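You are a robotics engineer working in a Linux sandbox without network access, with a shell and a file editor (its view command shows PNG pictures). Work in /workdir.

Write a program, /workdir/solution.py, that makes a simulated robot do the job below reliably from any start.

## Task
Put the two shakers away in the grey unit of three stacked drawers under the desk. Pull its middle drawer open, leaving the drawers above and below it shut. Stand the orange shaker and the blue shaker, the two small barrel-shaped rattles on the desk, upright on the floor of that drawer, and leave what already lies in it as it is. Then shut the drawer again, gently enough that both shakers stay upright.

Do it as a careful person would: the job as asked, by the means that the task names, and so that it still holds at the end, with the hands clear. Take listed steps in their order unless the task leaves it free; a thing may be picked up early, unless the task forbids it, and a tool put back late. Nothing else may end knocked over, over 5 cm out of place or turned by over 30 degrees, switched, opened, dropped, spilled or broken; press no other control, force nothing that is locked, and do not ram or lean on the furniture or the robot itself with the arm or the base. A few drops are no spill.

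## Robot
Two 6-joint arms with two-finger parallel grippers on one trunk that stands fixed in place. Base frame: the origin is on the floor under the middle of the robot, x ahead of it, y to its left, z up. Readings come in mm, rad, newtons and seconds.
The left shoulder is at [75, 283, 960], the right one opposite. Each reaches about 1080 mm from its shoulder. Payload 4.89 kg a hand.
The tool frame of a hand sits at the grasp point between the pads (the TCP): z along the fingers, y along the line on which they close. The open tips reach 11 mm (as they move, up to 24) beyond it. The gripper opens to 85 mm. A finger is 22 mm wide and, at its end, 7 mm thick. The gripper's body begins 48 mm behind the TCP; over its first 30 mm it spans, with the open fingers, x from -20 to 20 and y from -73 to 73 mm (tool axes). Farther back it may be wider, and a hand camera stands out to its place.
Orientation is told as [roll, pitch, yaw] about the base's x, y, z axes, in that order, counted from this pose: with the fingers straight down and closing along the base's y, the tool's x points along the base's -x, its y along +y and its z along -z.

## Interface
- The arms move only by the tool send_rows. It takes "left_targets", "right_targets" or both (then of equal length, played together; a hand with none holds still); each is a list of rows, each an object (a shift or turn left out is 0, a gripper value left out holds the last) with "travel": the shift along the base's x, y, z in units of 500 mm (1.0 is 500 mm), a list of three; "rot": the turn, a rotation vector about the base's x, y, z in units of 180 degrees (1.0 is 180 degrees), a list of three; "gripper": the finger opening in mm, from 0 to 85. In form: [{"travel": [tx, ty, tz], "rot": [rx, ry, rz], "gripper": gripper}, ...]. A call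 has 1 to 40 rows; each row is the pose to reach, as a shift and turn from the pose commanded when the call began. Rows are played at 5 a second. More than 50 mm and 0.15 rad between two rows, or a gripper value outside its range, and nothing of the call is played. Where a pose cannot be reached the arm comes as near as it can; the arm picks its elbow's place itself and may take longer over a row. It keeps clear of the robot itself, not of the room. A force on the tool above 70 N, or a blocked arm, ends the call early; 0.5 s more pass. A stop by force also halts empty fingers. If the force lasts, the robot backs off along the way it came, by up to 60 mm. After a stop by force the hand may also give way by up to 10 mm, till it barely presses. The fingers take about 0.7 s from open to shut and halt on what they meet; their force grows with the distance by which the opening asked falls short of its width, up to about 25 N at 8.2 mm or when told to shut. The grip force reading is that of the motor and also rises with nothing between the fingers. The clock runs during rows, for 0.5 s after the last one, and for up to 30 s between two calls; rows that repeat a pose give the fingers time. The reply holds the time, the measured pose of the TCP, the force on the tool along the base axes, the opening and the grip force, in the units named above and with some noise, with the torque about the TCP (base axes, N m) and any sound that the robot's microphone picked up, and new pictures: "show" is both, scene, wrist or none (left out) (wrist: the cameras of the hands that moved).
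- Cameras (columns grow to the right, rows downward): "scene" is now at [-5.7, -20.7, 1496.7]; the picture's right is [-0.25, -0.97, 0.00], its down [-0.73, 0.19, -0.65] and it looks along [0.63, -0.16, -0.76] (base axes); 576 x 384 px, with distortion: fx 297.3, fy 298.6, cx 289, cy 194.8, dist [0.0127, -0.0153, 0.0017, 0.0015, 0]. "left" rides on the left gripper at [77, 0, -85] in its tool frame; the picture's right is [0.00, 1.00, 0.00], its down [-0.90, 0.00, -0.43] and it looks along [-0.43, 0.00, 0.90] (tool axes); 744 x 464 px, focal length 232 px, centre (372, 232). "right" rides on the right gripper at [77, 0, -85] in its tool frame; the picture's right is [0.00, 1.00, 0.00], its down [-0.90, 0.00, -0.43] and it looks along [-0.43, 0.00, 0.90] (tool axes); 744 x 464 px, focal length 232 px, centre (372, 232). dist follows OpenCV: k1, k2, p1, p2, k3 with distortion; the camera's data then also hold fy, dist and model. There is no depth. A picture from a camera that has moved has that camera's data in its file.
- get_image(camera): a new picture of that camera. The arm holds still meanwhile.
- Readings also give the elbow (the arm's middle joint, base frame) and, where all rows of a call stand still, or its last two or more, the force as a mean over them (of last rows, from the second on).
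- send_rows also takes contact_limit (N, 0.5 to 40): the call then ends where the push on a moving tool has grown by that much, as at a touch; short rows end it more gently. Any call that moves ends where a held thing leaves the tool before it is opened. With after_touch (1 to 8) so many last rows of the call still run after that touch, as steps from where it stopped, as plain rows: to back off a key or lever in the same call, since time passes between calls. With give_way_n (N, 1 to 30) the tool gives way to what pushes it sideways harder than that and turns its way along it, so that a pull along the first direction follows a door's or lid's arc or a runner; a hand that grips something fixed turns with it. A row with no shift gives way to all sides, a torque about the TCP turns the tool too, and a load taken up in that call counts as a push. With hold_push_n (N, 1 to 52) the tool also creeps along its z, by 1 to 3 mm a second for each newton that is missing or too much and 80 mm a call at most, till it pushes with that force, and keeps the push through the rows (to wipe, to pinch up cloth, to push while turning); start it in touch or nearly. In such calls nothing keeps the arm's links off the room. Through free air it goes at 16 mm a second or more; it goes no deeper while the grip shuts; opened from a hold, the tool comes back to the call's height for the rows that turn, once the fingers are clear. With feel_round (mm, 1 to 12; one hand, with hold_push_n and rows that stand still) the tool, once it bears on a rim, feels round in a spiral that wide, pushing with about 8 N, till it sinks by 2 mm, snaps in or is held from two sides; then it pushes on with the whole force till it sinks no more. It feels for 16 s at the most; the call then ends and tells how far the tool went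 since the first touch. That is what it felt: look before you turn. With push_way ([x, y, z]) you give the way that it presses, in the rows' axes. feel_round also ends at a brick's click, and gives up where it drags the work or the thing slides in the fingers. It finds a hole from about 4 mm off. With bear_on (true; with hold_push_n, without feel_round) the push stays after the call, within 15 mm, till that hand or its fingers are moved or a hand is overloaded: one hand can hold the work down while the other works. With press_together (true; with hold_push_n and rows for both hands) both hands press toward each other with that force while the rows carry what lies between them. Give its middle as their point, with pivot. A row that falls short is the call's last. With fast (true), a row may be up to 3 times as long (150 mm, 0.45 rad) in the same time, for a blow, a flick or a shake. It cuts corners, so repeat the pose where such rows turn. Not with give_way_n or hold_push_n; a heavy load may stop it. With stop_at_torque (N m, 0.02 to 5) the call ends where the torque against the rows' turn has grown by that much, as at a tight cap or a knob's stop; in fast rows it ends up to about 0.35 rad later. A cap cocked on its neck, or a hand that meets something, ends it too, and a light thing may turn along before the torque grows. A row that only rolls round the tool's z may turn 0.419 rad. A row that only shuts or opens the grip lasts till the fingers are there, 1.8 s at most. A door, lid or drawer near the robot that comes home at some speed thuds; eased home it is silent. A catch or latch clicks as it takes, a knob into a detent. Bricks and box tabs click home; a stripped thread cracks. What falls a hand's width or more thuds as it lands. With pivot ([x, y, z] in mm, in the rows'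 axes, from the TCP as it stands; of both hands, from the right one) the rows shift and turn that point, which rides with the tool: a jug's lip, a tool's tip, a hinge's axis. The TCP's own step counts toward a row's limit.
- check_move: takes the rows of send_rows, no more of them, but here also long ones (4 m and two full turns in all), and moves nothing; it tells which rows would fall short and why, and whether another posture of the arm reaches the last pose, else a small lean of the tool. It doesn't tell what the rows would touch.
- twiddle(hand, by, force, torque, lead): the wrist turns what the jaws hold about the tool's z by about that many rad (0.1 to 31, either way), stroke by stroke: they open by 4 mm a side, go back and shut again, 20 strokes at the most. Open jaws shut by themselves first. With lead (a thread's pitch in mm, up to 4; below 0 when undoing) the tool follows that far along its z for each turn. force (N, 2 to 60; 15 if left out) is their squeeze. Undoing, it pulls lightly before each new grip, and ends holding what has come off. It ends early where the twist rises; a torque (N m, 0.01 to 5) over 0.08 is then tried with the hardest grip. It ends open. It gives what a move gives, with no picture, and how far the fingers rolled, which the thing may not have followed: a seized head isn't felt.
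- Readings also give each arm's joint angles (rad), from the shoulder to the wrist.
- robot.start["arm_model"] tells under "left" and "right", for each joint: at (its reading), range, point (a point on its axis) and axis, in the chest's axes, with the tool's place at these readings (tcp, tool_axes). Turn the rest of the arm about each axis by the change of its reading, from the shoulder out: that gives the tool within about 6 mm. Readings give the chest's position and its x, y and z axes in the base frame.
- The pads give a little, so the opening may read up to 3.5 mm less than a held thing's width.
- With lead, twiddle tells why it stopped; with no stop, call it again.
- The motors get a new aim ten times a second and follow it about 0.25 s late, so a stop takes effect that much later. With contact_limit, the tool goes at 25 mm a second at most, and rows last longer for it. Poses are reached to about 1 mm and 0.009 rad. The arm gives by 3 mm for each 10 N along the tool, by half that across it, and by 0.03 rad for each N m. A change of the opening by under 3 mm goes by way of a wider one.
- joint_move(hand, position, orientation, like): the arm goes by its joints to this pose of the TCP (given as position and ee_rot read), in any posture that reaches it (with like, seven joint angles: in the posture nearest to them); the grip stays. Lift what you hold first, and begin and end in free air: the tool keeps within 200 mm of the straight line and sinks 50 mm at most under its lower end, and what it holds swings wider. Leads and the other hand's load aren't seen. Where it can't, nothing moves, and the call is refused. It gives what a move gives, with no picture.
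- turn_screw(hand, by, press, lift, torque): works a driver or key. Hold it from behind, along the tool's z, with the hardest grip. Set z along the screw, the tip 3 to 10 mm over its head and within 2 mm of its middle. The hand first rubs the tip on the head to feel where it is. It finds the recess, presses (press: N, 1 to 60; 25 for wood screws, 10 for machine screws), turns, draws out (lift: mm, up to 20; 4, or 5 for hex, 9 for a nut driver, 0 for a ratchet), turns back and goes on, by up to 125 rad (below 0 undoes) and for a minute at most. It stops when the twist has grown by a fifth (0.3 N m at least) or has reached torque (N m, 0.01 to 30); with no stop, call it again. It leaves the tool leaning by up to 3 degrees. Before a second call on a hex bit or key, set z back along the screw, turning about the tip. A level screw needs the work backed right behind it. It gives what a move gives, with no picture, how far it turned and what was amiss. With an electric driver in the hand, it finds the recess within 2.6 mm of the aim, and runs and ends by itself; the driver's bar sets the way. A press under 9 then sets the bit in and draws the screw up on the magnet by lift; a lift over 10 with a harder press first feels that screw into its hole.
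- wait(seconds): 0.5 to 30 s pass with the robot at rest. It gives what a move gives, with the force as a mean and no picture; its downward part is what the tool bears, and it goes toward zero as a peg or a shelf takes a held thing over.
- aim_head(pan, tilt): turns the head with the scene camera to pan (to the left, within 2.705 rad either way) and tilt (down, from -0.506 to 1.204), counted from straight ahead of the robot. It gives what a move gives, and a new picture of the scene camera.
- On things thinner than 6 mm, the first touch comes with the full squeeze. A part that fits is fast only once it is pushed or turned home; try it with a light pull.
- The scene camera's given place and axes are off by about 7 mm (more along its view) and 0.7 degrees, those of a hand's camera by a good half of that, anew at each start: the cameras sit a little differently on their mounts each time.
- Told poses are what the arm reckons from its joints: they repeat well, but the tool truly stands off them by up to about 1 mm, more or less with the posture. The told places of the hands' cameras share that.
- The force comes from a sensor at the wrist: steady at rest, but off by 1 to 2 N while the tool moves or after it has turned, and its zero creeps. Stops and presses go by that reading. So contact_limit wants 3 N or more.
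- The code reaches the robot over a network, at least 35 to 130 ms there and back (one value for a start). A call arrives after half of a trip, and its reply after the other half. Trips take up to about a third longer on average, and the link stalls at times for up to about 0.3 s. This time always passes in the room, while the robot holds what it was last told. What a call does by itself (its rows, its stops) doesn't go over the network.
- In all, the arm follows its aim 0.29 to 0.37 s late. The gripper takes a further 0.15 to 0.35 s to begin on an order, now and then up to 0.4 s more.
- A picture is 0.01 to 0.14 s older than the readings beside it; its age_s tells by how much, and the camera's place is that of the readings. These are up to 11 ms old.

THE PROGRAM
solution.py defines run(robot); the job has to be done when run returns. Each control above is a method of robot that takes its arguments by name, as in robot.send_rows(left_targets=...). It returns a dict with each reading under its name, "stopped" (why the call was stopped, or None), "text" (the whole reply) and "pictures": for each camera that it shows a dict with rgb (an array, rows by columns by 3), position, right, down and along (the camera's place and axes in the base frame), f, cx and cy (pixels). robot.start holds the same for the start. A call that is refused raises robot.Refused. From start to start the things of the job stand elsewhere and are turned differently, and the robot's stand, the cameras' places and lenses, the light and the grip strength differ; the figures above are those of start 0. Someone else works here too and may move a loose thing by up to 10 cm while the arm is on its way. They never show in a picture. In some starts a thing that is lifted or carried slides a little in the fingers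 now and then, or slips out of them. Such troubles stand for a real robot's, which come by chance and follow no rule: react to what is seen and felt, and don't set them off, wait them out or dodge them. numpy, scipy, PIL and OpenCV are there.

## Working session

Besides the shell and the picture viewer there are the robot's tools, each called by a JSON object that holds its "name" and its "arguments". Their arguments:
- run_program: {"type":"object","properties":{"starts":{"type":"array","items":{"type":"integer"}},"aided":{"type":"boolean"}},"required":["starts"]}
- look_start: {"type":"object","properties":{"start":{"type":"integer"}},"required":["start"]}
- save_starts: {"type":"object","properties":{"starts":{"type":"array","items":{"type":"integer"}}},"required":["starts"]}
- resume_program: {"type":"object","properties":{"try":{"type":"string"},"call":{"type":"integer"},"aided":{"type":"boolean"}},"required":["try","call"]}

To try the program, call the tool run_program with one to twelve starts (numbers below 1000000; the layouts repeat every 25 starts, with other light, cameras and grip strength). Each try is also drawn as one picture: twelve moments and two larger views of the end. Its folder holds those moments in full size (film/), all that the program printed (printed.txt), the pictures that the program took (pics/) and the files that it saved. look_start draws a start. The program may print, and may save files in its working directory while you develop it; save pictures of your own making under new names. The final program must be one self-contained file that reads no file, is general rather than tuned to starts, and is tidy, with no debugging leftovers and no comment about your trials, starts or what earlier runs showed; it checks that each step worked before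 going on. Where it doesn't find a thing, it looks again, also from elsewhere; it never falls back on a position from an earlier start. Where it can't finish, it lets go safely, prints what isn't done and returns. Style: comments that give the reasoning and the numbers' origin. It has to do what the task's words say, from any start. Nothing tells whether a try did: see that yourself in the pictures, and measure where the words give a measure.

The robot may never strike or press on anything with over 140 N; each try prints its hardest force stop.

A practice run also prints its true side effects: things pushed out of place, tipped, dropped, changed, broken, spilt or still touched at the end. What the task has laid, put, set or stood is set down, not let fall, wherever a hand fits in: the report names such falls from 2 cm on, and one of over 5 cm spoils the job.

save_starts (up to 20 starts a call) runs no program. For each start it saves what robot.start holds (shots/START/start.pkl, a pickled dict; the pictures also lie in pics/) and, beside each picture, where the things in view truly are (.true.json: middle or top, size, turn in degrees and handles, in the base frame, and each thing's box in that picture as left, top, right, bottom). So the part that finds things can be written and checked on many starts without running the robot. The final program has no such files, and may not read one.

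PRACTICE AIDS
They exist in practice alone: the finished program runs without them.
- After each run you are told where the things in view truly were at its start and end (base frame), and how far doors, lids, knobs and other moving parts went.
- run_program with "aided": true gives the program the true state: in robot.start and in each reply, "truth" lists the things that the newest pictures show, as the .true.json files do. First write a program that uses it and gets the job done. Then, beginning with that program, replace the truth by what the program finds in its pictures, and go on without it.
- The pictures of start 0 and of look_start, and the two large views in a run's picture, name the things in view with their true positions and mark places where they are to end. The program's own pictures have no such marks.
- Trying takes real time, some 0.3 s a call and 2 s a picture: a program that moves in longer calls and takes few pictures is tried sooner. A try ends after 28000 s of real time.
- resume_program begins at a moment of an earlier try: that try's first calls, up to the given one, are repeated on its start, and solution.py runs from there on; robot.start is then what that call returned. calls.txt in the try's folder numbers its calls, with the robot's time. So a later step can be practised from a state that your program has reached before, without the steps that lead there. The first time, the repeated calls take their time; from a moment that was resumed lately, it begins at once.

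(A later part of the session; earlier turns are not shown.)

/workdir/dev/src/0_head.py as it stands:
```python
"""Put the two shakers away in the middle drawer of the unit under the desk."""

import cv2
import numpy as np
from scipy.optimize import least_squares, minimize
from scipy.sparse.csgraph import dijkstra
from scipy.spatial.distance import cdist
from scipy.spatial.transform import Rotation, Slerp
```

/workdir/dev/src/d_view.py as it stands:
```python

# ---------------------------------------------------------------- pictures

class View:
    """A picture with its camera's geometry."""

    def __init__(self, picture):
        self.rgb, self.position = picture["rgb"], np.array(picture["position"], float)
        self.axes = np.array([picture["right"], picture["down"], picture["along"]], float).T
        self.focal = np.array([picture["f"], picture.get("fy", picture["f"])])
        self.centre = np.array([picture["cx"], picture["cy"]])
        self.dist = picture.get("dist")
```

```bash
        right = turned(along, rolls) @ unit(np.cross(along, UP + 0.2 * driver.room.inward))
        camera = np.stack([right, np.cross(along, right), along + 0 * right], -1)
        axes = camera @ turned([1, 0, 0], np.radians(-12)) @ CAMERA_AXES.T
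        for hand in hands:
            q = joints_for(hand, eye - axes @ CAMERA_AT, axes)
            ease = driver.ease(hand, q, other_q=rest_joints(other_hand(hand)))
            cost = 0.3 * rank - np.minimum(ease, 2.0) + 0.25 * np.abs(q - driver.joints(hand)).max(1)
            choices += [(cost[i], hand, q[i]) for i in np.flatnonzero(ease > 0.8)]
    return sorted(choices, key=lambda choice: choice[0])


def bar_grip(driver, hands=tuple(HANDS)):
    """The best way to hold the shut drawer's bar: (hand, position, axes, length of the pull).

    The fingers close across the bar, slanting down because the shoulders are far above it.
    Tilt and swing are searched, since the hand must fit under the desk at the start of the
    pull and clear the robot's own column at its end."""
    room = driver.room
    tilt, swing, flip, offset = (a.ravel()[:, None] for a in np.meshgrid(
        np.radians(np.arange(32, 66, 4)), np.radians(np.arange(-30, 31, 10)), [1, -1], [-30, 0, 30]))
    ahead = np.sin(tilt) * room.inward - np.cos(tilt) * UP
    axes = tool_axes(ahead * np.cos(swing) + room.leftward * np.sin(swing),
                     flip * (np.cos(tilt) * room.inward + np.sin(tilt) * UP))
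    grips = room.to_base([0, 0, BAR_HEIGHTS[1]]) + offset * room.leftward - BAR_DEPTH * axes[..., 2]
    best = (0.0, None)
    for hand in hands:
        def ease_at(shift):
            return driver.ease(hand, joints_for(hand, grips + shift, axes), BAR_OPENING,
                               other_q=rest_joints(other_hand(hand)))
        ease = np.minimum(ease_at(0), ease_at(-80 * axes[..., 2]))
        # The runners end at 405 mm. The longer the pull, the more floor is open to the hand.
        for pull in (80, 160, 230, 300, 330, 360, 385):
            ease = np.minimum(ease, ease_at(-pull * room.inward))
            leaving = np.minimum(ease, ease_at(-pull * room.inward - 45 * axes[..., 2]))
            merit = np.minimum(leaving, 1.2) + (pull - 385) / 200 - 0.2 * np.abs(swing[:, 0]) - np.abs(offset[:, 0]) / 600
            i = np.argmax(np.where(leaving > 0.3, merit, -9))
            if pull >= 300 and leaving[i] > 0.3 and (best[1] is None or merit[i] > best[0]):
                best = (merit[i], (hand, grips[i], axes[i], float(pull)))
    if best[1] is None:
        raise Failed("neither arm can pull the drawer far enough")
    note('bar grip', best[0], best[1][0], room.to_unit(best[1][1]), best[1][2][:, 2] @ room.axes, best[1][3])
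    return best[1]


def carry_path(room, start, end, turn, rise=CARRY_RISE):
    """Poses from start (position, axes) up, across and down to the position end.

    The hand turns about the vertical only, so what it holds stays upright. On the way into the
    drawer it leaves the desk right above it: there is never bare floor under the shaker."""
    height = max(start[0][2], end[2]) + rise
    corners = [start[0], np.r_[start[0][:2], height], np.r_[end[:2], height], end]
    a, b = room.to_unit(start[0]), room.to_unit(end)
    if (a[0] - DESK_EDGE) * (b[0] - DESK_EDGE) < 0:
        crossing = a[1] + (b[1] - a[1]) * (DESK_EDGE - a[0]) / (b[0] - a[0])
        side = DRAWER_INSIDE[2] - 2 * SHAKER_RADIUS
        if abs(crossing) > side:
            corners.insert(2, room.to_base([DESK_EDGE + SHAKER_RADIUS, np.sign(crossing) * side, height]))
    corners = np.array(corners)
    along = np.r_[0, np.cumsum(np.linalg.norm(np.diff(corners, axis=0), axis=1) + 1e-6)]
    marks = np.linspace(0, along[-1], 2 + int(along[-1] / 12))
    positions = np.stack([np.interp(marks, along, c) for c in corners.T], 1)
    # The turn is spread over the crossing and the first part of a long descent.
    done = np.interp(marks, [along[1], max(along[-2], along[-1] - 250)], [0, 1])
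    return positions, turned(UP, done * turn) @ start[1]


def set_downs(driver, hand, name, axes, offset, spots, other_q=None):
    """(cost, position, turn) for standing a held shaker on one of the spots, best first.

    axes is the tool's frame while the shaker is upright, offset the TCP's place from the
    shaker's middle; spots holds (cost, middle of the standing shaker)."""
    turns = np.radians(np.arange(-180, 180, 15))
    spin = turned(UP, turns)
    positions = np.array([spot for _, spot in spots])[:, None] + spin @ offset
    ease = np.full(positions.shape[:2], 1.3)
    for rise in (0, 100, 200):
        live = np.nonzero(ease > 0.4)
        q = joints_for(hand, positions[live] + rise * UP, (spin @ axes)[live[1]])
        ease[live] = np.minimum(ease[live], driver.ease(hand, q, RELEASE_OPENING, name, other_q))
    cost = np.array([cost for cost, _ in spots])[:, None] - ease
    return sorted(((cost[i, j], positions[i, j], turns[j]) for i, j in zip(*np.nonzero(ease > 0.4))),
                  key=lambda choice: choice[0])


def best_carry(driver, hand, name, start, choices, other_q=None, rise=CARRY_RISE, tries=25):
    """(cost, path) of the best of the set-downs to which the whole way is clear, or None."""
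    ranked = [(cost + 0.1 * abs(whole), position, whole) for cost, position, turn in choices
              for whole in (turn, turn - np.copysign(2 * np.pi, turn))]
    best = None
    roll = joints_for(hand, *start)[5]
    for cost, position, turn in sorted(ranked, key=lambda choice: choice[0]):
        if tries == 0 or (best and cost > best[0]):
            break
        path = carry_path(driver.room, start, position, turn, rise)
        q = joints_for(hand, *path)
        if np.abs(np.diff(q, axis=0)).max() > 1.0 or joint_ease(q).min() < 0.3:
            tries -= 0.125
            continue
        tries = max(0, tries - 1)
        ease = driver.ease(hand, q[::2], RELEASE_OPENING, name, other_q).min()
        cost += max(0.0, 1.2 - ease)
        if ease > 0.35 and (best is None or cost < best[0]):
            best = (cost, path)
    return best


def standing_grips(driver, name, hands):
    """(cost, hand, position, axes) for taking a standing shaker, best first.

    The fingers always close level, so that the pads keep it upright. The hand comes from
    straight above where it can, and slants only as far as the reach demands."""
    position = driver.room.shakers[name].centre + GRIP_RISE * UP
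    pitch, yaw = (a.ravel() for a in np.meshgrid(np.radians([0, 12, 24, 32, 40, 48, 56, 66, -12, -24, -32, -40]),
                                                 np.radians(np.arange(0, 360, 15))))
    axes = turned(UP, yaw) @ turned([0, 1, 0], pitch) @ FINGERS_DOWN
    choices = []
    for hand in hands:
        stops = np.stack([position + 0 * axes[..., 2], position - HOVER / 2 * axes[..., 2],
                          position - HOVER * axes[..., 2], position + CARRY_RISE * UP + 0 * axes[..., 2]])
        q = joints_for(hand, stops, axes)
        ease = driver.ease(hand, q, 85.0, name, rest_joints(other_hand(hand))).min(0)
        ease[np.ptp(q[..., 5], axis=0) > 1] = -1
        cost = 1.5 * np.abs(pitch) - np.minimum(ease, 1.3) + 0.1 * np.abs(q[2, :, 5])
        # Fingers that close along the desk's edge keep off the things behind the shaker.
        cost += 0.3 * np.abs(axes[..., 1] @ driver.room.inward)
        choices += [(cost[i], hand, position, axes[i], pitch[i]) for i in np.flatnonzero(ease > 0.4)]
    return sorted(choices, key=lambda choice: choice[0])


def plan_transfer(driver, name, spots, hands=tuple(HANDS)):
    """The best (hand, position, axes) from which a standing shaker gets to a spot, or None."""
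    best, known, tried = None, {}, {}
    least = min(cost for cost, _ in spots) - 1.3
    for cost, hand, position, axes, pitch in standing_grips(driver, name, hands):
        if best and cost + least > best[0]:
            break
        tried[hand, pitch] = tried.get((hand, pitch), 0) + 1
        if tried[hand, pitch] > 3:
            continue
        other_q = rest_joints(other_hand(hand))
        # Grips of one slant differ by a turn about the vertical, so they share their set-downs.
        if (hand, pitch) not in known:
            known[hand, pitch] = axes, set_downs(driver, hand, name, axes, GRIP_RISE * UP, spots, other_q)
        first, choices = known[hand, pitch]
        ahead = Rotation.from_matrix(axes @ first.T).as_rotvec()[2]
        choices = [(c, p, (turn - ahead + np.pi) % (2 * np.pi) - np.pi) for c, p, turn in choices]
        carry = best_carry(driver, hand, name, (position, axes), choices, other_q, tries=8)
        if carry and (best is None or cost + carry[0] < best[0]):
            best = (cost + carry[0], (hand, position, axes))
            info = (hand, np.degrees(pitch), round(cost, 2), round(carry[0], 2), driver.room.to_unit(carry[1][0][-1]))
    if best: note('transfer', name, *info)
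    return best and best[1]

E
sed -i 's/if tries == 0 or/if tries <= 0 or/' src/f_plan.py
cat > aided_job.py <<'E'

def truth_list(rep): return rep.get('truth') or []
def fake_spots(room, name):
    items=[((187,80),42),((205,20),32),((222,-110),38),((420,-100),80),((420,60),60)]
    spots=[]
    for u in np.arange(100,380,20):
        for v in np.arange(-120,121,20):
            if u-room.pulled>-90: continue
            c=min(np.hypot(u-a,v-b)-r for (a,b),r in items)-21
            p=room.to_base([u-room.pulled,v,DRAWER_FLOOR+45])
            c=min([c,u-70-21,164-abs(v)-21]+[np.linalg.norm((p-s.centre)[:2])-62 for n,s in room.shakers.items() if n!=name and s.centre[2]<600])
            if c>12: spots.append((-min(c,40)/25,p))
    return sorted(spots,key=lambda s:s[0])[:60]
def run(robot):
    d=Driver(robot)
    dr=[t for t in robot.start['truth'] if 'drawer' in t['name']][0]
    room=d.room=Room(*dr['handles'][0][:2],np.arctan2(-dr['axis'][1],-dr['axis'][0]))
    def update(rep,first=False):
        sh=[t for t in truth_list(rep) if t['name']=='shaker']
        for t in sh:
            c=np.array(t['centre'])
            if len(room.shakers)<2 and all(np.linalg.norm(c-s.centre)>30 for s in room.shakers.values()): room.shakers['s%d'%len(room.shakers)]=Shaker(c)
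            else:
                n=min(room.shakers,key=lambda n:np.linalg.norm(room.shakers[n].centre-c)) if len(sh)<2 else 's%d'%[id(x) for x in sh].index(id(t))
                if np.linalg.norm(room.shakers[n].centre-c)>3: note('moved',n,room.shakers[n].centre,c,t['tilt'])
                room.shakers[n]=Shaker(c)
    update(robot.start)
    def look(cam):
        d.picture(cam);update(d.now)
    def use(hand): d.travel(other_hand(hand),rest_joints(other_hand(hand)))
    def view(target,eyes,hands):
        c,hand,q=viewpoints(d,room.to_base(target),room.to_base(eyes),hands)[0]
        use(hand);d.travel(hand,q);look(hand)
    hand,p,A,pull=bar_grip(d)
    view([0,0,368],[[-330,0,640],[-330,100,640],[-330,-100,640],[-280,0,600],[-280,150,560]],[hand])
    view([0,0,368],[[-240,0,440],[-240,80,440],[-240,-80,440],[-200,0,480],[-200,120,480]],[hand])
    d.travel(hand,joints_for(hand,p-80*A[:,2],A),BAR_OPENING);look(hand)
    note(d.move_to(hand,p,A,step=15,contact_limit=8));look(hand)
    d.set_opening(hand,0);p0=d.pose(hand)[0]
    note(d.move_by(hand,-20*room.inward,step=5))
    note(d.move_by(hand,-(pull-20)*room.inward,step=20,give_way_n=5))
    p1,A1=d.pose(hand);note('pulled',(p1-p0)@room.axes,Rotation.from_matrix(A1@A.T).as_rotvec())
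    room.pulled=(p0-p1)@room.inward
    d.set_opening(hand,BAR_OPENING);d.move_by(hand,-45*A1[:,2]);back=d.joints(hand);bar=hand
    m=70-room.pulled+140
    view([m,0,312],[[m,0,660],[m-40,0,660],[m,60,660],[m,-60,660]],[hand])
    view([m,0,312],[[m-30,0,860],[m-80,0,860],[m,60,860],[m,-60,860]],[hand])
    for name in ('s0','s1'):
        for h in HANDS: d.travel(h,rest_joints(h))
        t=room.to_base([100,0,750])-[0,0,1497]
        rep=d.call('aim_head',pan=float(np.arctan2(t[1],t[0])),tilt=float(np.arctan2(-t[2],np.hypot(t[0],t[1]))));update(rep)
        for attempt in range(4):
            spots=fake_spots(room,name)
            hand,p,A=plan_transfer(d,name,spots)
            use(hand);d.travel(hand,joints_for(hand,p-HOVER*A[:,2],A));look(hand)
            if np.linalg.norm(room.shakers[name].centre+GRIP_RISE*UP-p)<4: break
        d.move_to(hand,p-50*A[:,2],A,step=20);look(hand)
        if np.linalg.norm(room.shakers[name].centre+GRIP_RISE*UP-p)>4: print('moved late');return
        d.move_to(hand,p,A,step=20);look(hand)
        d.set_opening(hand,0);look(hand)
        start=d.pose(hand)
        c,path=best_carry(d,hand,name,start,set_downs(d,hand,name,start[1],GRIP_RISE*UP,spots))
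        n=len(path[0]);cuts=[0,10,n//2,n-6]
        for a,b in zip(cuts,cuts[1:]):
            st=d.follow(hand,(path[0][a:b+1],path[1][a:b+1]),step=30);look(hand)
            if st:
                print('STOP',st,d.now['text']);d.call('wait',seconds=2);look(hand);look('scene');return
        note(d.move_to(hand,path[0][-1]-8*UP,path[1][-1],step=5,contact_limit=4));look(hand)
        d.set_opening(hand,RELEASE_OPENING);look(hand)
        d.move_by(hand,60*UP,step=15);d.move_by(hand,90*UP);look(hand)
    hand=bar;use(hand);d.travel(hand,back,BAR_OPENING);look(hand)
    note(d.move_to(hand,p1,A1,step=15,contact_limit=8));d.set_opening(hand,0)
    note(d.move_to(hand,p0-25*room.inward,A1,step=16,give_way_n=5))
    note(d.move_by(hand,35*room.inward,step=3,contact_limit=10));note('closed',(d.pose(hand)[0]-p0)@room.axes)
    d.set_opening(hand,BAR_OPENING);d.move_by(hand,-80*A1[:,2]);look(hand)
    for h in HANDS: d.travel(h,rest_joints(h))
E
cat > offline.py <<'E'
import sys,time
from util import load
src=''.join(open(f'src/{f}.py').read() for f in ('0_head','a_arm','b_room','c_move','d_view','f_plan'))+open('aided_job.py').read()
exec(src)
np.set_printoptions(precision=2,suppress=True,linewidth=200)
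def note(*a):
    if a!=(None,): print('   #',*a)
class Fake:
    """kinematic stand-in for the robot"""
    class Refused(Exception): pass
    def __init__(s,i):
        s.start=load(i);s.start['truth']=s.start['things'];s.now=dict(s.start);s.n=0;s.rows=0
    def send_rows(s,**kw):
        s.n+=1
        for h in HANDS:
            if h+'_targets' in kw:
                rows=kw[h+'_targets'];s.rows+=len(rows);assert len(rows)<=40
                p=np.array(s.now[h+'_position']);R=Rotation.from_euler('xyz',s.now[h+'_ee_rot'])
                lp,lr=np.zeros(3),Rotation.identity()
                for r in rows:
                    t=np.array(r.get('travel',[0,0,0]))*500;w=Rotation.from_rotvec(np.array(r.get('rot',[0,0,0]))*np.pi)
                    assert np.linalg.norm(t-lp)<50 and (w*lr.inv()).magnitude()<0.15,(t,lp);lp,lr=t,w
                    if 'gripper' in r: s.now[h+'_width']=r['gripper']
                s.now[h+'_position']=(p+t).tolist();s.now[h+'_ee_rot']=(w*R).as_euler('xyz').tolist()
                s.now[h+'_joint angles']=np.insert(joints_for(h,p+t,(w*R).as_matrix()@FINGERS_DOWN),2,0).tolist()
                if h and s.now[h+'_width']==0 and p[2]>340:
                    for th in s.now['truth']:
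                        if th['name']=='shaker' and np.linalg.norm(np.array(th['centre'])-p)<30: th['centre']=(np.array(th['centre'])+t).tolist()
        s.now['truth']=s.now['truth'];return dict(s.now)
    def get_image(s,camera): return dict(s.now)
    def aim_head(s,**k): return dict(s.now)
for i in map(int,sys.argv[1:]):
    t=time.time();f=Fake(i);print('start',i)
    try: run(f)
    except Exception as e:
        import traceback;print(traceback.format_exc()[-500:])
    print('   calls',f.n,'rows',f.rows,'cpu',round(time.time()-t,1))
E
python3 offline.py $(seq 0 24) 2>&1 | grep -v -E "moved|pulled|closed"
```

```text
middle drawer unit drawer [(210, 0, 350)]
drive [(340, 250, 810), (390, 250, 810), (430, 250, 810)]
copy button [(350, 370, 800)]
marker [(280, 160, 760)]
pen [(280, 360, 750)]
charger switch [(330, 100, 780)]
drive rack [(390, 250, 760)]
dock switch [(350, 450, 810)]
drive dock [(380, 410, 780)]
battery charger [(370, 70, 760)]
battery [(330, -40, 760), (340, -10, 760)]
second spring contact [(360, 50, 780)]
tin lid [(330, -180, 780)]
guitar pick [(300, -260, 750), (340, -300, 750)]
first spring contact [(360, 90, 780)]
microphone switch [(340, 690, 870)]
microphone [(360, 710, 860)]
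mid [ -2.3 -88.7 370.8] [ -1.7  81.7 370.2]
bot [ -2.9 -89.3 161.9] [ -4.9  80.3 166.7]
start 0
   # bar grip 0.8780627447145253 right [ -3.86  -0.   372.6 ] [ 0.64 -0.   -0.77] 385.0
   # transfer s0 right 0.0 -1.27 -2.47 [-245.  -60.  367.]
   # transfer s1 left 48.00000000000001 0.59 -2.39 [-105.   60.  367.]
   calls 45 rows 515 cpu 6.1
start 1
   # bar grip 0.816108529209985 right [ -3.8   -1.04 372.53] [ 0.63  0.17 -0.75] 385.0
   # transfer s0 left 0.0 -1.23 -2.47 [-245.  -60.  367.]
   # transfer s1 right -24.000000000000004 -0.64 -2.55 [-105.  -20.  367.]
   calls 44 rows 491 cpu 7.4
start 2
   # bar grip 0.8780627447145253 right [ -3.86  -0.   372.6 ] [ 0.64 -0.   -0.77] 385.0
   # transfer s0 right -12.000000000000002 -0.94 -2.58 [-105.  -20.  367.]
   # transfer s1 left 0.0 -1.2 -2.43 [-245.  -40.  367.]
   calls 45 rows 492 cpu 5.4
start 3
   # bar grip 0.816108529209985 right [ -3.8   -1.04 372.53] [ 0.63  0.17 -0.75] 385.0
   # transfer s0 left 0.0 -1.2 -2.47 [-245.  -60.  367.]
   # transfer s1 left -32.0 -0.37 -2.53 [-105.   60.  367.]
   calls 45 rows 519 cpu 7.6
start 4
   # bar grip 0.5530627447601681 left [ -3.86  30.   372.6 ] [ 0.64  0.   -0.77] 330.0
   # transfer s0 left 0.0 -1.3 -2.47 [-190.  -60.  367.]
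   # transfer s1 right -12.000000000000002 -0.97 -1.8 [-90. -40. 367.]
   calls 45 rows 496 cpu 7.7
start 5
   # bar grip 0.8780627448661471 left [ -3.86   0.   372.6 ] [ 0.64  0.   -0.77] 385.0
   # transfer s0 right -24.000000000000004 -0.64 -2.58 [-105.  -20.  367.]
   # transfer s1 right -12.000000000000002 -0.97 -2.46 [-245.  -40.  367.]
   calls 46 rows 531 cpu 10.1
start 6
   # bar grip 0.8780627448340778 right [ -3.86  -0.   372.6 ] [ 0.64 -0.   -0.77] 385.0
   # transfer s0 left 0.0 -1.22 -2.47 [-245.  -60.  367.]
   # transfer s1 left -32.0 -0.3 -2.51 [-105.   60.  367.]
   calls 45 rows 503 cpu 6.3
start 7
   # bar grip 0.5530627447601681 left [ -3.86  30.   372.6 ] [ 0.64  0.   -0.77] 330.0
   # transfer s0 left 0.0 -1.3 -2.47 [-190.  -60.  367.]
   # transfer s1 right -12.000000000000002 -0.98 -1.8 [-90. -40. 367.]
   calls 45 rows 505 cpu 8.9
start 8
   # bar grip 0.8780627447145253 right [ -3.86  -0.   372.6 ] [ 0.64 -0.   -0.77] 385.0
   # transfer s0 left -32.0 -0.35 -2.54 [-105.  -20.  367.]
   # transfer s1 right -12.000000000000002 -0.93 -2.52 [-245.  -60.  367.]
   calls 44 rows 469 cpu 7.2
start 9
   # bar grip 0.831275521994063 left [ -3.86  -0.   372.6 ] [ 0.64 -0.   -0.77] 385.0
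   # transfer s0 left 0.0 -1.24 -2.47 [-245.  -60.  367.]
   # transfer s1 left 48.00000000000001 0.58 -2.4 [-105.   60.  367.]
   calls 44 rows 492 cpu 6.1
start 10
   # bar grip 0.8780627447145253 right [ -3.86  -0.   372.6 ] [ 0.64 -0.   -0.77] 385.0
   # transfer s0 left 0.0 -1.21 -2.43 [-245.  -40.  367.]
   # transfer s1 right -24.000000000000004 -0.62 -2.55 [-105.   60.  367.]
   calls 44 rows 479 cpu 5.2
start 11
   # bar grip 0.6839584101388394 left [ -3.8   31.04 372.53] [ 0.63 -0.17 -0.75] 385.0
   # transfer s0 left 0.0 -1.23 -2.43 [-245.  -40.  367.]
   # transfer s1 right -12.000000000000002 -0.95 -2.58 [-105.  -20.  367.]
   calls 45 rows 503 cpu 5.2
start 12
   # bar grip 0.816108529209985 right [ -3.8   -1.04 372.53] [ 0.63  0.17 -0.75] 385.0
   # transfer s0 right 0.0 -1.3 -2.47 [-245.  -60.  367.]
   # transfer s1 right -12.000000000000002 -0.96 -2.58 [-105.  -20.  367.]
   calls 44 rows 497 cpu 7.6
start 13
   # bar grip 0.8780627448340778 right [ -3.86  -0.   372.6 ] [ 0.64 -0.   -0.77] 385.0
   # transfer s0 left 0.0 -1.23 -2.47 [-245.  -60.  367.]
   # transfer s1 right -12.000000000000002 -0.7 -2.56 [-105.  -20.  367.]
   calls 44 rows 468 cpu 6.6
start 14
   # bar grip 0.5530627447601681 left [ -3.86  30.   372.6 ] [ 0.64  0.   -0.77] 330.0
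   # transfer s0 left 0.0 -1.29 -2.47 [-190.  -60.  367.]
   # transfer s1 right -12.000000000000002 -0.98 -1.8 [-90. -40. 367.]
   calls 45 rows 493 cpu 8.7
start 15
   # bar grip 0.8780627448340778 right [ -3.86  -0.   372.6 ] [ 0.64 -0.   -0.77] 385.0
   # transfer s0 left 0.0 -1.1 -2.73 [-245.  -60.  367.]
   # transfer s1 right -24.000000000000004 -0.64 -2.55 [-105.  -20.  367.]
   calls 44 rows 478 cpu 6.7
start 16
   # bar grip 0.8780627447145253 right [ -3.86  -0.   372.6 ] [ 0.64 -0.   -0.77] 385.0
   # transfer s0 right -12.000000000000002 -0.94 -2.58 [-105.  -20.  367.]
   # transfer s1 right -32.0 -0.22 -2.48 [-245.  -60.  367.]
   calls 44 rows 464 cpu 5.4
start 17
   # bar grip 0.8780627448340778 right [ -3.86  -0.   372.6 ] [ 0.64 -0.   -0.77] 385.0
   # transfer s0 left 0.0 -1.22 -2.47 [-245.  -60.  367.]
   # transfer s1 right -12.000000000000002 -0.95 -2.58 [-105.  -20.  367.]
   calls 44 rows 467 cpu 6.0
start 18
   # bar grip 0.7530627423962452 left [ -3.86  -0.   372.6 ] [ 0.64 -0.   -0.77] 360.0
   # transfer s0 left 0.0 -1.22 -2.41 [-220.  -60.  367.]
   # transfer s1 right -24.000000000000004 -0.58 -2.1 [-100.  -40.  367.]
   calls 45 rows 511 cpu 5.5
start 19
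   # bar grip 0.8475692495496071 left [ -3.86  -0.   372.6 ] [ 0.64 -0.   -0.77] 385.0
   # transfer s0 left 0.0 -1.23 -2.47 [-245.  -60.  367.]
   # transfer s1 left 48.00000000000001 0.8 -1.67 [-105.   60.  367.]
   calls 44 rows 489 cpu 4.7
start 20
   # bar grip 0.7530627424010146 left [ -3.86  -0.   372.6 ] [ 0.64 -0.   -0.77] 360.0
   # transfer s0 left 0.0 -0.61 -2.15 [-220.  -60.  367.]
   # transfer s1 left -32.0 -0.39 -1.85 [-100.  -20.  367.]
   calls 44 rows 471 cpu 5.8
start 21
   # bar grip 0.8780627448340778 right [ -3.86  -0.   372.6 ] [ 0.64 -0.   -0.77] 385.0
   # transfer s0 left 0.0 -1.22 -2.47 [-245.  -60.  367.]
   # transfer s1 left -32.0 -0.36 -2.53 [-105.   60.  367.]
   calls 45 rows 508 cpu 6.5
start 22
   # bar grip 0.816108529209985 right [ -3.8   -1.04 372.53] [ 0.63  0.17 -0.75] 385.0
   # transfer s0 left 0.0 -1.21 -2.47 [-245.  -60.  367.]
   # transfer s1 right -24.000000000000004 -0.57 -2.58 [-105.  -20.  367.]
   calls 44 rows 498 cpu 6.5
start 23
   # bar grip 0.816108529209985 right [ -3.8   -1.04 372.53] [ 0.63  0.17 -0.75] 385.0
   # transfer s0 left 0.0 -1.23 -2.47 [-245.  -60.  367.]
   # transfer s1 right 40.0 0.14 -2.47 [-105.  -40.  367.]
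   calls 45 rows 507 cpu 6.7
start 24
   # bar grip 0.8475692495496071 left [ -3.86  -0.   372.6 ] [ 0.64 -0.   -0.77] 385.0
   # transfer s0 left 0.0 -1.09 -2.45 [-245.  -60.  367.]
   # transfer s1 right -12.000000000000002 -0.96 -2.58 [-105.  -20.  367.]
   calls 45 rows 510 cpu 5.1
```

```bash
cd /workdir/dev; ls . src; cat src/0_head.py src/a_arm.py src/b_room.py src/c_move.py src/d_view.py src/f_plan.py aided_job.py dbg.py > ../solution.py; python3 -c "import ast;ast.parse(open('../solution.py').read());print('ok')"
```

```text
.:
aided_job.py
dbg.py
e1.py
kin.py
lib0.py
offline.py
s1.py
src
util.py

src:
0_head.py
a_arm.py
b_room.py
c_move.py
d_view.py
f_plan.py
ok
```

{"name": "run_program", "arguments": {"starts": [4,9,2], "aided": true}}

```text
start 4: the program ran to its end; ended at 159 s after 76 calls; force stops 0; side effects: none; picture: runs/005_start4/film.png
truly, at the start (base frame, mm): middle drawer unit drawer middle [888.0, 40.0, 349.0], slid to 0.0 (shut 0.0, open 405.0); shaker middle [800.0, 281.0, 795.0], turned 25.0 degrees; shaker middle [870.0, -196.0, 795.0], turned -12.0 degrees; tin lid middle [1000.0, -140.0, 778.0], turned -90.0 degrees
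truly, at the end (base frame, mm): middle drawer unit drawer middle [888.0, 40.0, 349.0], slid to -0.0 (shut 0.0, open 405.0)
truly, parts that move: middle drawer unit drawer slides from 0 (shut) to 405 (open) mm: 0 at the start, 0 to 329.7 on the way, -0 at the end; top drawer unit drawer slides from 0 (shut) to 405 (open) mm: 0 at the start, 0 to 0 on the way, 0 at the end; bottom drawer unit drawer slides from 0 (shut) to 405 (open) mm: 0 at the start, 0 to 0 on the way, 0 at the end; copy button slides from 0 (shut) to 2 (open) mm: -0 at the start, -0 to -0 on the way, -0 at the end; dock switch turns from -12 (shut) to 12 (open) degrees: -12 at the start, -12 to -12 on the way, -12 at the end; first spring contact slides from 0 (shut) to 4 (open) mm: -0 at the start, -0 to -0 on the way, -0 at the end; second spring contact slides from 0 (shut) to 4 (open) mm: -0 at the start, -0 to -0 on the way, -0 at the end; charger switch turns from -12 (shut) to 12 (open) degrees: -12 at the start, -12 to -12 on the way, -12 at the end

start 9: the program ran to its end; ended at 62 s after 35 calls; force stops 0; side effects: shaker orange tipped; shaker orange on the floor; picture: runs/005_start9/film.png
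truly, at the start (base frame, mm): middle drawer unit drawer middle [918.0, 268.0, 349.0], slid to 0.0 (shut 0.0, open 405.0); shaker middle [619.0, 405.0, 795.0], turned -135.0 degrees; shaker middle [1021.0, 73.0, 795.0], turned 83.0 degrees; pen middle [710.0, 575.0, 754.0], turned -48.0 degrees; copy button middle [751.0, 628.0, 805.0], slid to -0.0 (shut 0.0, open 2.0); drive middle [833.0, 536.0, 808.0], turned -45.0 degrees; dock switch middle [696.0, 682.0, 806.0], turned to -12.0 degrees (shut -12.0, open 12.0); drive middle [862.0, 566.0, 808.0], turned -45.0 degrees; marker middle [855.0, 429.0, 757.0], turned -41.0 degrees; drive dock middle [744.0, 674.0, 777.0], turned -45.0 degrees; drive rack middle [862.0, 566.0, 765.0], turned -45.0 degrees; drive middle [892.0, 596.0, 808.0], turned -45.0 degrees; charger switch middle [934.0, 420.0, 780.0], turned to -12.0 degrees (shut -12.0, open 12.0)
truly, at the end (base frame, mm): middle drawer unit drawer middle [647.0, -4.0, 349.0], slid to 383.9 (shut 0.0, open 405.0); middle drawer unit drawer inside top [690.0, 40.0, 312.0], turned -45.0 degrees; shaker middle [1021.0, 73.0, 795.0], turned 83.0 degrees; marker middle [855.0, 429.0, 757.0], turned -41.0 degrees; drive middle [833.0, 536.0, 808.0], turned -45.0 degrees; pen middle [710.0, 575.0, 754.0], turned -48.0 degrees; drive middle [862.0, 566.0, 808.0], turned -45.0 degrees; copy button middle [751.0, 628.0, 805.0], slid to -0.0 (shut 0.0, open 2.0); drive rack middle [862.0, 566.0, 765.0], turned -45.0 degrees; battery charger middle [977.0, 426.0, 765.0], turned -45.0 degrees; battery middle [1009.0, 349.0, 757.0], turned -37.0 degrees; drive middle [892.0, 596.0, 808.0], turned -45.0 degrees; battery middle [1025.0, 319.0, 757.0], turned -59.0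 degrees; dock switch middle [696.0, 682.0, 806.0], turned to -12.0 degrees (shut -12.0, open 12.0); drive dock middle [744.0, 674.0, 777.0], turned -45.0 degrees
truly, parts that move: middle drawer unit drawer slides from 0 (shut) to 405 (open) mm: 0 at the start, 0 to 383.9 on the way, 383.9 at the end; copy button slides from 0 (shut) to 2 (open) mm: -0 at the start, -0 to -0 on the way, -0 at the end; dock switch turns from -12 (shut) to 12 (open) degrees: -12 at the start, -12 to -12 on the way, -12 at the end; charger switch turns from -12 (shut) to 12 (open) degrees: -12 at the start, -12 to -12 on the way, -12 at the end; top drawer unit drawer slides from 0 (shut) to 405 (open) mm: 0 at the start, 0 to 0 on the way, 0 at the end; bottom drawer unit drawer slides from 0 (shut) to 405 (open) mm: 0 at the start, 0 to 0 on the way, 0 at the end; microphone switch turns from -12 (shut) to 12 (open) degrees: -12 at the start, -12 to -12 on the way, -12 at the end
STOP stopped in row 7 (left hand): the held thing left the tool; the commanded pose is now the measured one taken

start 2: the program ran to its end; ended at 149 s after 75 calls; force stops 0; side effects: none; picture: runs/005_start2/film.png
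truly, at the start (base frame, mm): middle drawer unit drawer middle [918.0, 197.0, 349.0], slid to 0.0 (shut 0.0, open 405.0); shaker middle [841.0, -3.0, 795.0], turned 1.0 degrees; shaker middle [876.0, 112.0, 795.0], turned 15.0 degrees; drive middle [833.0, 465.0, 808.0], turned -45.0 degrees; marker middle [855.0, 358.0, 757.0], turned -41.0 degrees; pen middle [710.0, 504.0, 754.0], turned -48.0 degrees; copy button middle [752.0, 557.0, 805.0], slid to -0.0 (shut 0.0, open 2.0); drive middle [863.0, 495.0, 808.0], turned -45.0 degrees; charger switch middle [934.0, 349.0, 780.0], turned to -12.0 degrees (shut -12.0, open 12.0); drive rack middle [863.0, 495.0, 765.0], turned -45.0 degrees; dock switch middle [696.0, 611.0, 806.0], turned to -12.0 degrees (shut -12.0, open 12.0); drive middle [892.0, 525.0, 808.0], turned -45.0 degrees; drive dock middle [744.0, 603.0, 777.0], turned -45.0 degrees; second spring contact middle [986.0, 336.0, 776.0], slid to -0.0 (shut 0.0, open 4.0); battery charger middle [978.0, 355.0, 765.0], turned -45.0 degrees; battery middle [1009.0, 278.0, 757.0], turned -37.0 degrees
truly, at the end (base frame, mm): middle drawer unit drawer middle [918.0, 197.0, 349.0], slid to 0.0 (shut 0.0, open 405.0); shaker middle [979.0, 229.0, 357.0], turned 1.0 degrees; shaker middle [894.0, 117.0, 357.0], turned -150.0 degrees; microphone switch middle [513.0, 775.0, 866.0], turned to -12.0 degrees (shut -12.0, open 12.0); microphone middle [520.0, 803.0, 862.0], turned -45.0 degrees; pen middle [710.0, 504.0, 754.0], turned -48.0 degrees
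truly, parts that move: middle drawer unit drawer slides from 0 (shut) to 405 (open) mm: 0 at the start, 0 to 384.3 on the way, 0 at the end; copy button slides from 0 (shut) to 2 (open) mm: -0 at the start, -0 to -0 on the way, -0 at the end; charger switch turns from -12 (shut) to 12 (open) degrees: -12 at the start, -12 to -12 on the way, -12 at the end; dock switch turns from -12 (shut) to 12 (open) degrees: -12 at the start, -12 to -12 on the way, -12 at the end; second spring contact slides from 0 (shut) to 4 (open) mm: -0 at the start, -0 to -0 on the way, -0 at the end; top drawer unit drawer slides from 0 (shut) to 405 (open) mm: 0 at the start, 0 to 0 on the way, 0 at the end; bottom drawer unit drawer slides from 0 (shut) to 405 (open) mm: 0 at the start, 0 to 0 on the way, 0 at the end; microphone switch turns from -12 (shut) to 12 (open) degrees: -12 at the start, -12 to -12 on the way, -12 at the end
```

```bash
cd /workdir; cut -c1-220 runs/005_start9/trace.txt | tail -42; tail -30 runs/005_start9/printed.txt | cut -c1-250; ls runs/005_start9/pics | grep png | tr '\n' ' '
```

```text
12 send_rows left 21 {'give_way_n': 5} t 30.1 [491.1, -157.9, 372.0] F [3.0, 2.5, -0.3] w 11.7 g 33.8  {}
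   # None
   # pulled [-383.04    0.78    0.5 ] [0.01 0.   0.  ]
13 send_rows left 1 {} t 32.0 [490.8, -158.1, 372.1] F [-0.4, 0.3, -0.4] w 33.9 g 0.0  {}
14 send_rows left 4 {} t 33.5 [470.9, -179.8, 407.3] F [-0.1, 0.4, 0.3] w 33.9 g 0.0  {}
15 send_rows left 13 {} t 37.2 [657.6, -59.4, 559.6] F [0.9, -2.0, 0.9] w 85.2 g 0.0  {}
16 get_image {'camera': 'left'}
      truth [([619.0, 405.0, 795.0], 0), ([1021.0, 73.0, 795.0], 0)]
17 send_rows left 8 {} t 39.7 [640.1, -76.4, 757.7] F [1.4, -1.7, -0.1] w 85.2 g 0.0  {}
18 get_image {'camera': 'left'}
      truth [([619.0, 405.0, 795.0], 0), ([1021.0, 73.0, 795.0], 0)]
19 send_rows left 21 {} t 44.8 [430.1, 470.0, 1079.6] F [0.3, 1.3, -2.3] w 85.2 g 0.0  {}
20 aim_head {'pan': 0.21955139856924138, 'tilt': 0.7167594086572925}
      truth [([619.0, 405.0, 795.0], 0), ([1021.0, 73.0, 795.0], 0)]
   # transfer s0 left 0.0 -1.24 -2.47 [-243.04  -60.    367.  ]
21 send_rows left 9 {} t 49.1 [619.4, 405.0, 904.7] F [-0.6, 3.0, -2.8] w 85.2 g 0.1  {}
22 get_image {'camera': 'left'}
      truth [([619.0, 405.0, 795.0], 0), ([1021.0, 73.0, 795.0], 0)]
23 send_rows left 5 {} t 50.9 [618.6, 405.4, 855.6] F [-1.9, 2.3, -2.8] w 85.2 g 0.0  {}
24 get_image {'camera': 'left'}
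      truth [([619.0, 405.0, 795.0], 0), ([1021.0, 73.0, 795.0], 0)]
25 send_rows left 5 {} t 52.7 [619.1, 404.8, 804.2] F [-1.0, 2.8, -2.8] w 85.2 g 0.1  {}
26 get_image {'camera': 'left'}
      truth [([619.0, 405.0, 795.0], 0), ([1021.0, 73.0, 795.0], 0)]
27 send_rows left 1 {} t 55.2 [619.1, 404.9, 804.4] F [-1.0, 3.3, -2.9] w 42.0 g 34.2  {}
28 get_image {'camera': 'left'}
      truth [([619.0, 405.0, 795.0], 0), ([1021.0, 73.0, 795.0], 0)]
29 send_rows left 6 {} t 57.4 [618.8, 404.5, 923.6] F [-1.3, 2.2, -4.2] w 42.0 g 33.6  {}
30 get_image {'camera': 'left'}
      truth [([619.0, 405.0, 914.0], 0), ([1021.0, 73.0, 795.0], 0)]
   # moved s0 [619. 405. 795.] [619. 405. 914.] 0
31 send_rows left 18 {} t 59.5 [649.8, 281.8, 923.0] F [-1.4, 2.8, -3.0] w 0.0 g 24.3 STOP stopped in row 7 (left hand): the held thing left the tool; the commanded pose is now the measured one {}
32 get_image {'camera': 'left'}
      truth [([852.0, 656.0, 47.0], 121), ([1021.0, 73.0, 795.0], 0)]
   # moved s0 [619. 405. 914.] [852. 656.  47.] 121
33 wait {'seconds': 2}
34 get_image {'camera': 'left'}
      truth [([978.0, 796.0, 21.0], 90), ([1021.0, 73.0, 795.0], 0)]
   # moved s0 [852. 656.  47.] [978. 796.  21.] 90
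35 get_image {'camera': 'scene'}
      truth [([978.0, 796.0, 21.0], 90), ([1021.0, 73.0, 795.0], 0)]
   # cpu 3.1039134
STOP stopped in row 7 (left hand): the held thing left the tool; the commanded pose is now the measured one taken
000_left.png 000_right.png 000_scene.png 004_left.png 006_left.png 009_left.png 011_left.png 021_left.png 023_left.png 026_scene.png 028_left.png 030_left.png 033_left.png 035_left.png 037_left.png 040_left.png 042_left.png 043_scene.png 
```

View /workdir/runs/005_start9/film.png

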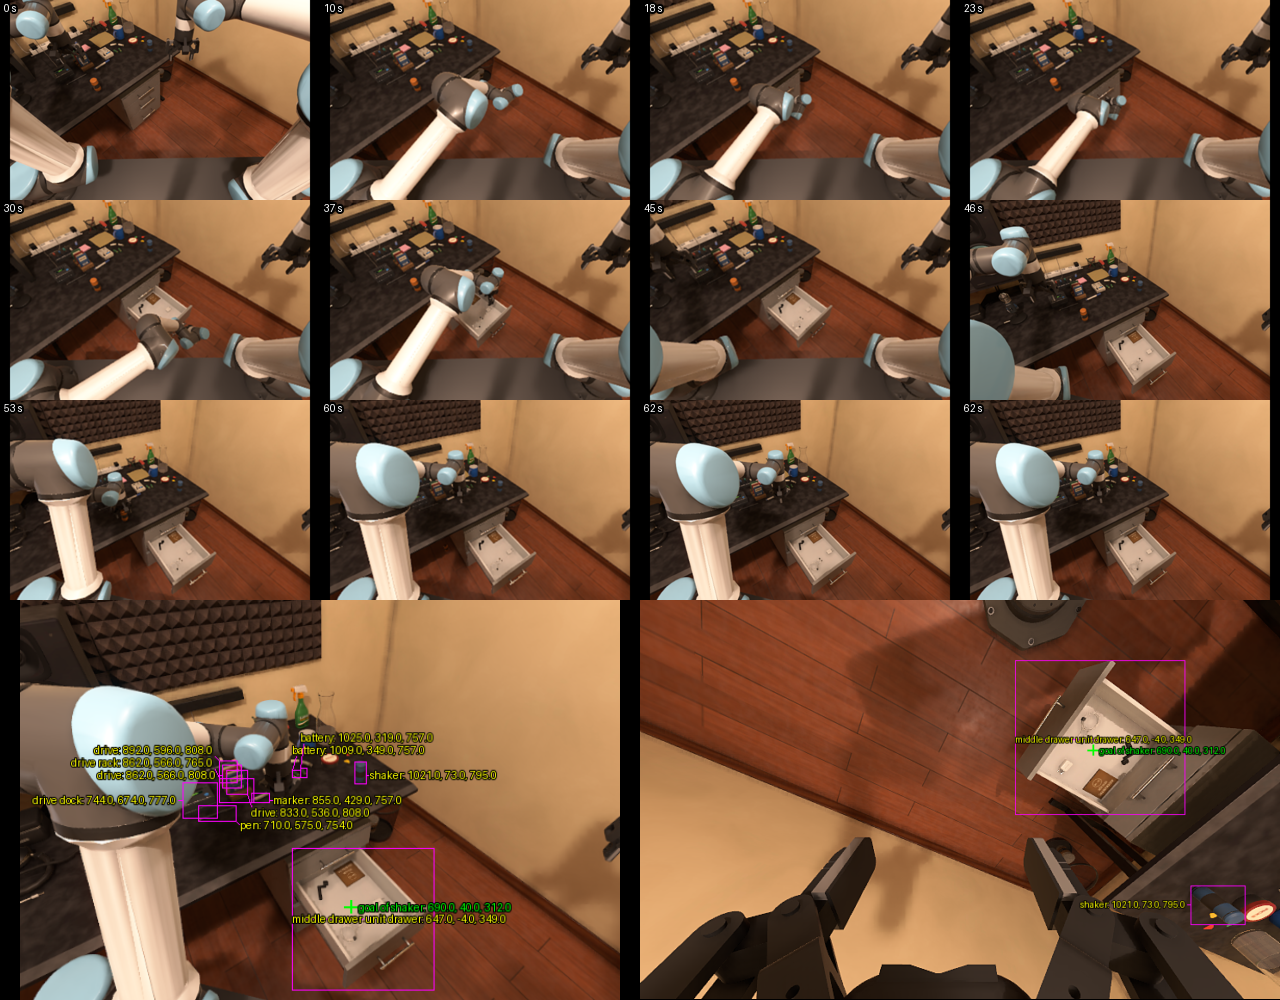

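```bash
cd /workdir; python3 - <<'E'
import cv2,numpy as np
d='runs/005_start9/pics/'
I=[cv2.imread(d+f'{k:03d}_left.png') for k in (28,33,35,37)]
cv2.imwrite('view/a.png',np.vstack([np.hstack(I[0:2]),np.hstack(I[2:4])]))
E
for s in 4 2; do echo == $s; cut -c1-170 runs/005_start$s/trace.txt | grep -v -E "get_image|truth|# None" | sed -n '8,200p' | sed 's/send_rows //; s/{}//g' ; done | head -75
```

```text
== 4
11 left 7  t 22.7 [651.5, 69.9, 373.0] F [3.3, -1.6, 0.6] w 11.7 g 32.7  
12 left 18 {'give_way_n': 5} t 27.0 [340.5, 70.0, 373.0] F [2.9, -0.1, -0.9] w 11.7 g 33.2  
   # pulled [-329.7    0.2    0. ] [-0.  0.  0.]
13 left 1  t 28.5 [340.2, 70.2, 372.8] F [0.2, 0.2, -0.9] w 33.9 g 0.2  
14 left 4  t 30.0 [311.8, 70.0, 407.4] F [0.3, 0.0, -0.7] w 34.5 g 0.0  
15 left 15  t 34.7 [511.5, 5.4, 559.3] F [2.8, -0.5, -1.0] w 85.2 g 0.0  
17 left 7  t 37.0 [502.3, -8.2, 757.6] F [1.6, 0.5, -0.3] w 85.2 g 0.2  
19 left 22  t 42.2 [429.7, 470.0, 1079.7] F [2.9, 2.3, 3.5] w 85.2 g 0.0  
20 aim_head {'pan': 0.051633651886706995, 'tilt': 0.7669821795485318}
   # transfer s0 left 0.0 -1.3 -2.47 [-189.7  -60.   367. ]
21 left 15  t 47.6 [800.4, 280.4, 905.2] F [2.3, 1.8, 2.8] w 85.2 g 0.1  
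23 left 5  t 49.3 [800.1, 281.2, 854.6] F [2.8, 1.5, 2.8] w 85.2 g 0.1  
25 left 5  t 51.1 [800.2, 281.5, 805.2] F [2.0, 1.4, 2.8] w 85.2 g 0.1  
27 left 1  t 52.9 [800.2, 281.4, 805.4] F [2.3, 1.7, 3.3] w 41.7 g 32.6  
29 left 6  t 55.0 [800.0, 281.2, 926.0] F [2.4, 1.7, 2.6] w 41.7 g 32.3  
   # moved s0 [800. 281. 795.] [800. 281. 915.] 0
31 left 17  t 59.1 [484.0, -19.5, 917.3] F [3.1, -0.2, -1.7] w 41.1 g 32.6  
   # moved s0 [800. 281. 915.] [483. -20. 903.] 1
33 left 19  t 63.7 [484.2, -20.6, 427.3] F [3.0, -1.2, -2.3] w 41.1 g 33.1  
   # moved s0 [483. -20. 903.] [484. -21. 413.] 0
35 left 16 {'contact_limit': 4} t 67.2 [485.0, -20.3, 371.3] F [-0.9, 0.4, 1.2] w 41.1 g 32.7 STOP stopped in row 15 (left hand): the force on the tool changed 
   # stopped in row 15 (left hand): the force on the tool changed by as much as was asked; the commanded pose now lies on the row's line, as far along as the tool got
   # moved s0 [484. -21. 413.] [484. -20. 357.] 0
37 left 1  t 68.6 [485.0, -20.3, 371.3] F [-0.9, 0.3, 0.1] w 66.3 g 0.1  
39 left 7  t 70.7 [484.5, -19.8, 431.4] F [-1.0, 0.5, -0.2] w 66.3 g 0.1  
40 left 5  t 72.4 [484.7, -19.6, 520.7] F [-1.0, 0.4, 0.0] w 66.3 g 0.1  
42 left 31  t 80.0 [430.0, 470.0, 1080.4] F [0.3, 3.5, 5.2] w 85.2 g 0.0  
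43 aim_head {'pan': 0.051633651886706995, 'tilt': 0.7669821795485318}
   # transfer s1 right -12.000000000000002 -0.97 -1.22 [-209.7   40.   367. ]
44 right 17  t 85.8 [849.4, -195.9, 902.5] F [0.0, -0.4, 0.5] w 85.2 g 0.1  
46 right 5  t 87.6 [859.5, -196.3, 853.9] F [0.2, 0.0, 0.7] w 85.2 g 0.0  
48 right 5  t 89.3 [869.8, -195.9, 805.7] F [-0.2, -0.1, 0.7] w 85.2 g 0.1  
50 right 1  t 91.8 [869.7, -195.7, 805.6] F [-0.2, -0.4, 1.0] w 42.0 g 32.7  
52 right 6  t 93.8 [869.5, -195.7, 924.5] F [-0.1, -0.2, -0.3] w 42.0 g 32.6  
   # moved s1 [ 870. -196.  795.] [ 870. -196.  914.] 0
54 right 18  t 98.1 [486.2, 65.3, 925.5] F [-6.5, 1.9, 1.5] w 42.0 g 32.8  
   # moved s1 [ 870. -196.  914.] [486.  66. 915.] 0
56 right 20  t 102.9 [464.5, 80.2, 427.1] F [-8.7, 3.5, 1.5] w 42.0 g 32.4  
   # moved s1 [486.  66. 915.] [464.  80. 416.] 0
58 right 16 {'contact_limit': 4} t 106.6 [464.2, 80.2, 367.2] F [0.0, -0.3, -0.1] w 42.0 g 32.0 STOP stopped in row 15 (right hand): the force on the tool chang
   # stopped in row 15 (right hand): the force on the tool changed by as much as was asked; the commanded pose now lies on the row's line, as far along as the tool got
   # moved s1 [464.  80. 416.] [464.  80. 357.] 0
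60 right 1  t 108.0 [464.1, 80.1, 367.2] F [0.0, -0.7, -0.3] w 66.0 g 0.1  
62 right 7  t 110.1 [463.8, 80.3, 427.3] F [-0.2, -0.3, -0.8] w 66.0 g 0.1  
63 right 5  t 111.8 [464.1, 79.7, 516.9] F [-0.4, -0.5, -0.7] w 66.0 g 0.0  
65 right 30  t 119.0 [430.2, -469.7, 1080.4] F [10.2, -3.1, -2.6] w 85.2 g 0.2  
66 left 25  t 127.7 [183.9, 193.8, 378.5] F [-0.1, 2.9, 3.3] w 33.9 g 0.1  
67 left 24  t 133.2 [311.5, 69.8, 407.2] F [-2.8, 0.6, 1.3] w 33.9 g 0.0  
69 left 5 {'contact_limit': 8} t 135.8 [340.2, 69.1, 373.1] F [0.2, 1.1, 0.7] w 33.9 g 0.1  
70 left 1  t 137.1 [340.2, 69.4, 373.0] F [-0.1, -0.2, 3.3] w 11.7 g 33.0  
71 left 22 {'give_way_n': 5} t 142.3 [644.3, 69.8, 373.3] F [-3.1, -1.6, -0.6] w 11.7 g 32.9  
72 left 14 {'contact_limit': 10} t 145.4 [670.1, 69.9, 373.2] F [0.1, -2.9, 0.3] w 11.7 g 32.7 STOP stopped in row 13 (left hand): the force on the tool changed
   # stopped in row 13 (left hand): the force on the tool changed by as much as was asked; the commanded pose now lies on the row's line, as far along as the tool got
   # closed [-0.1  0.1  0.2]
73 left 1  t 146.9 [670.0, 69.8, 373.1] F [0.2, -1.5, 0.0] w 33.9 g 0.1  
74 left 5  t 148.6 [618.9, 69.7, 434.5] F [0.0, -0.6, -0.5] w 33.9 g 0.1  
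   # moved s0 [484. -20. 357.] [814. -20. 357.] 0
   # moved s1 [464.  80. 357.] [793.  80. 357.] 0
76 left 38  t 159.3 [429.5, 470.3, 1080.0] F [2.1, 1.3, 3.7] w 85.2 g 0.1  
   # cpu 11.576843397000001
== 2
11 right 7  t 21.8 [750.6, 28.7, 372.6] F [2.6, 3.1, -0.6] w 11.6 g 21.0  
12 right 21 {'give_way_n': 5} t 26.7 [491.7, -229.5, 372.5] F [1.7, 3.5, 0.3] w 11.6 g 21.1  
   # pulled [-384.31    0.64    0.  ] [ 0. -0. -0.]
13 right 1  t 28.2 [492.0, -230.7, 372.8] F [0.3, -0.5, 0.3] w 34.3 g 0.0  
14 right 4  t 29.8 [471.8, -250.1, 407.1] F [0.3, -0.2, 0.0] w 34.3 g 0.0  
15 right 24  t 35.9 [638.1, -133.3, 559.5] F [1.1, 0.6, 1.8] w 85.3 g 0.0  
17 right 8  t 38.5 [640.9, -148.5, 757.5] F [0.9, 0.6, 1.3] w 85.3 g 0.1  
19 right 16  t 42.8 [430.2, -470.1, 1080.5] F [0.4, 0.9, 1.3] w 85.3 g 0.1  
20 aim_head {'pan': 0.13725872826883587, 'tilt': 0.7235280045564562}
   # transfer s0 right -12.000000000000002 -0.94 -2.58 [-104.31  -20.    367.  ]
21 right 20  t 50.0 [825.9, -17.8, 903.1] F [-0.3, 0.2, 0.9] w 85.3 g 0.0  
23 right 5  t 51.8 [833.7, -10.7, 853.3] F [-0.5, 0.6, 0.4] w 85.3 g 0.1  
25 right 5  t 53.6 [840.7, -2.7, 805.4] F [0.0, 0.6, 0.8] w 85.3 g 0.0  
```

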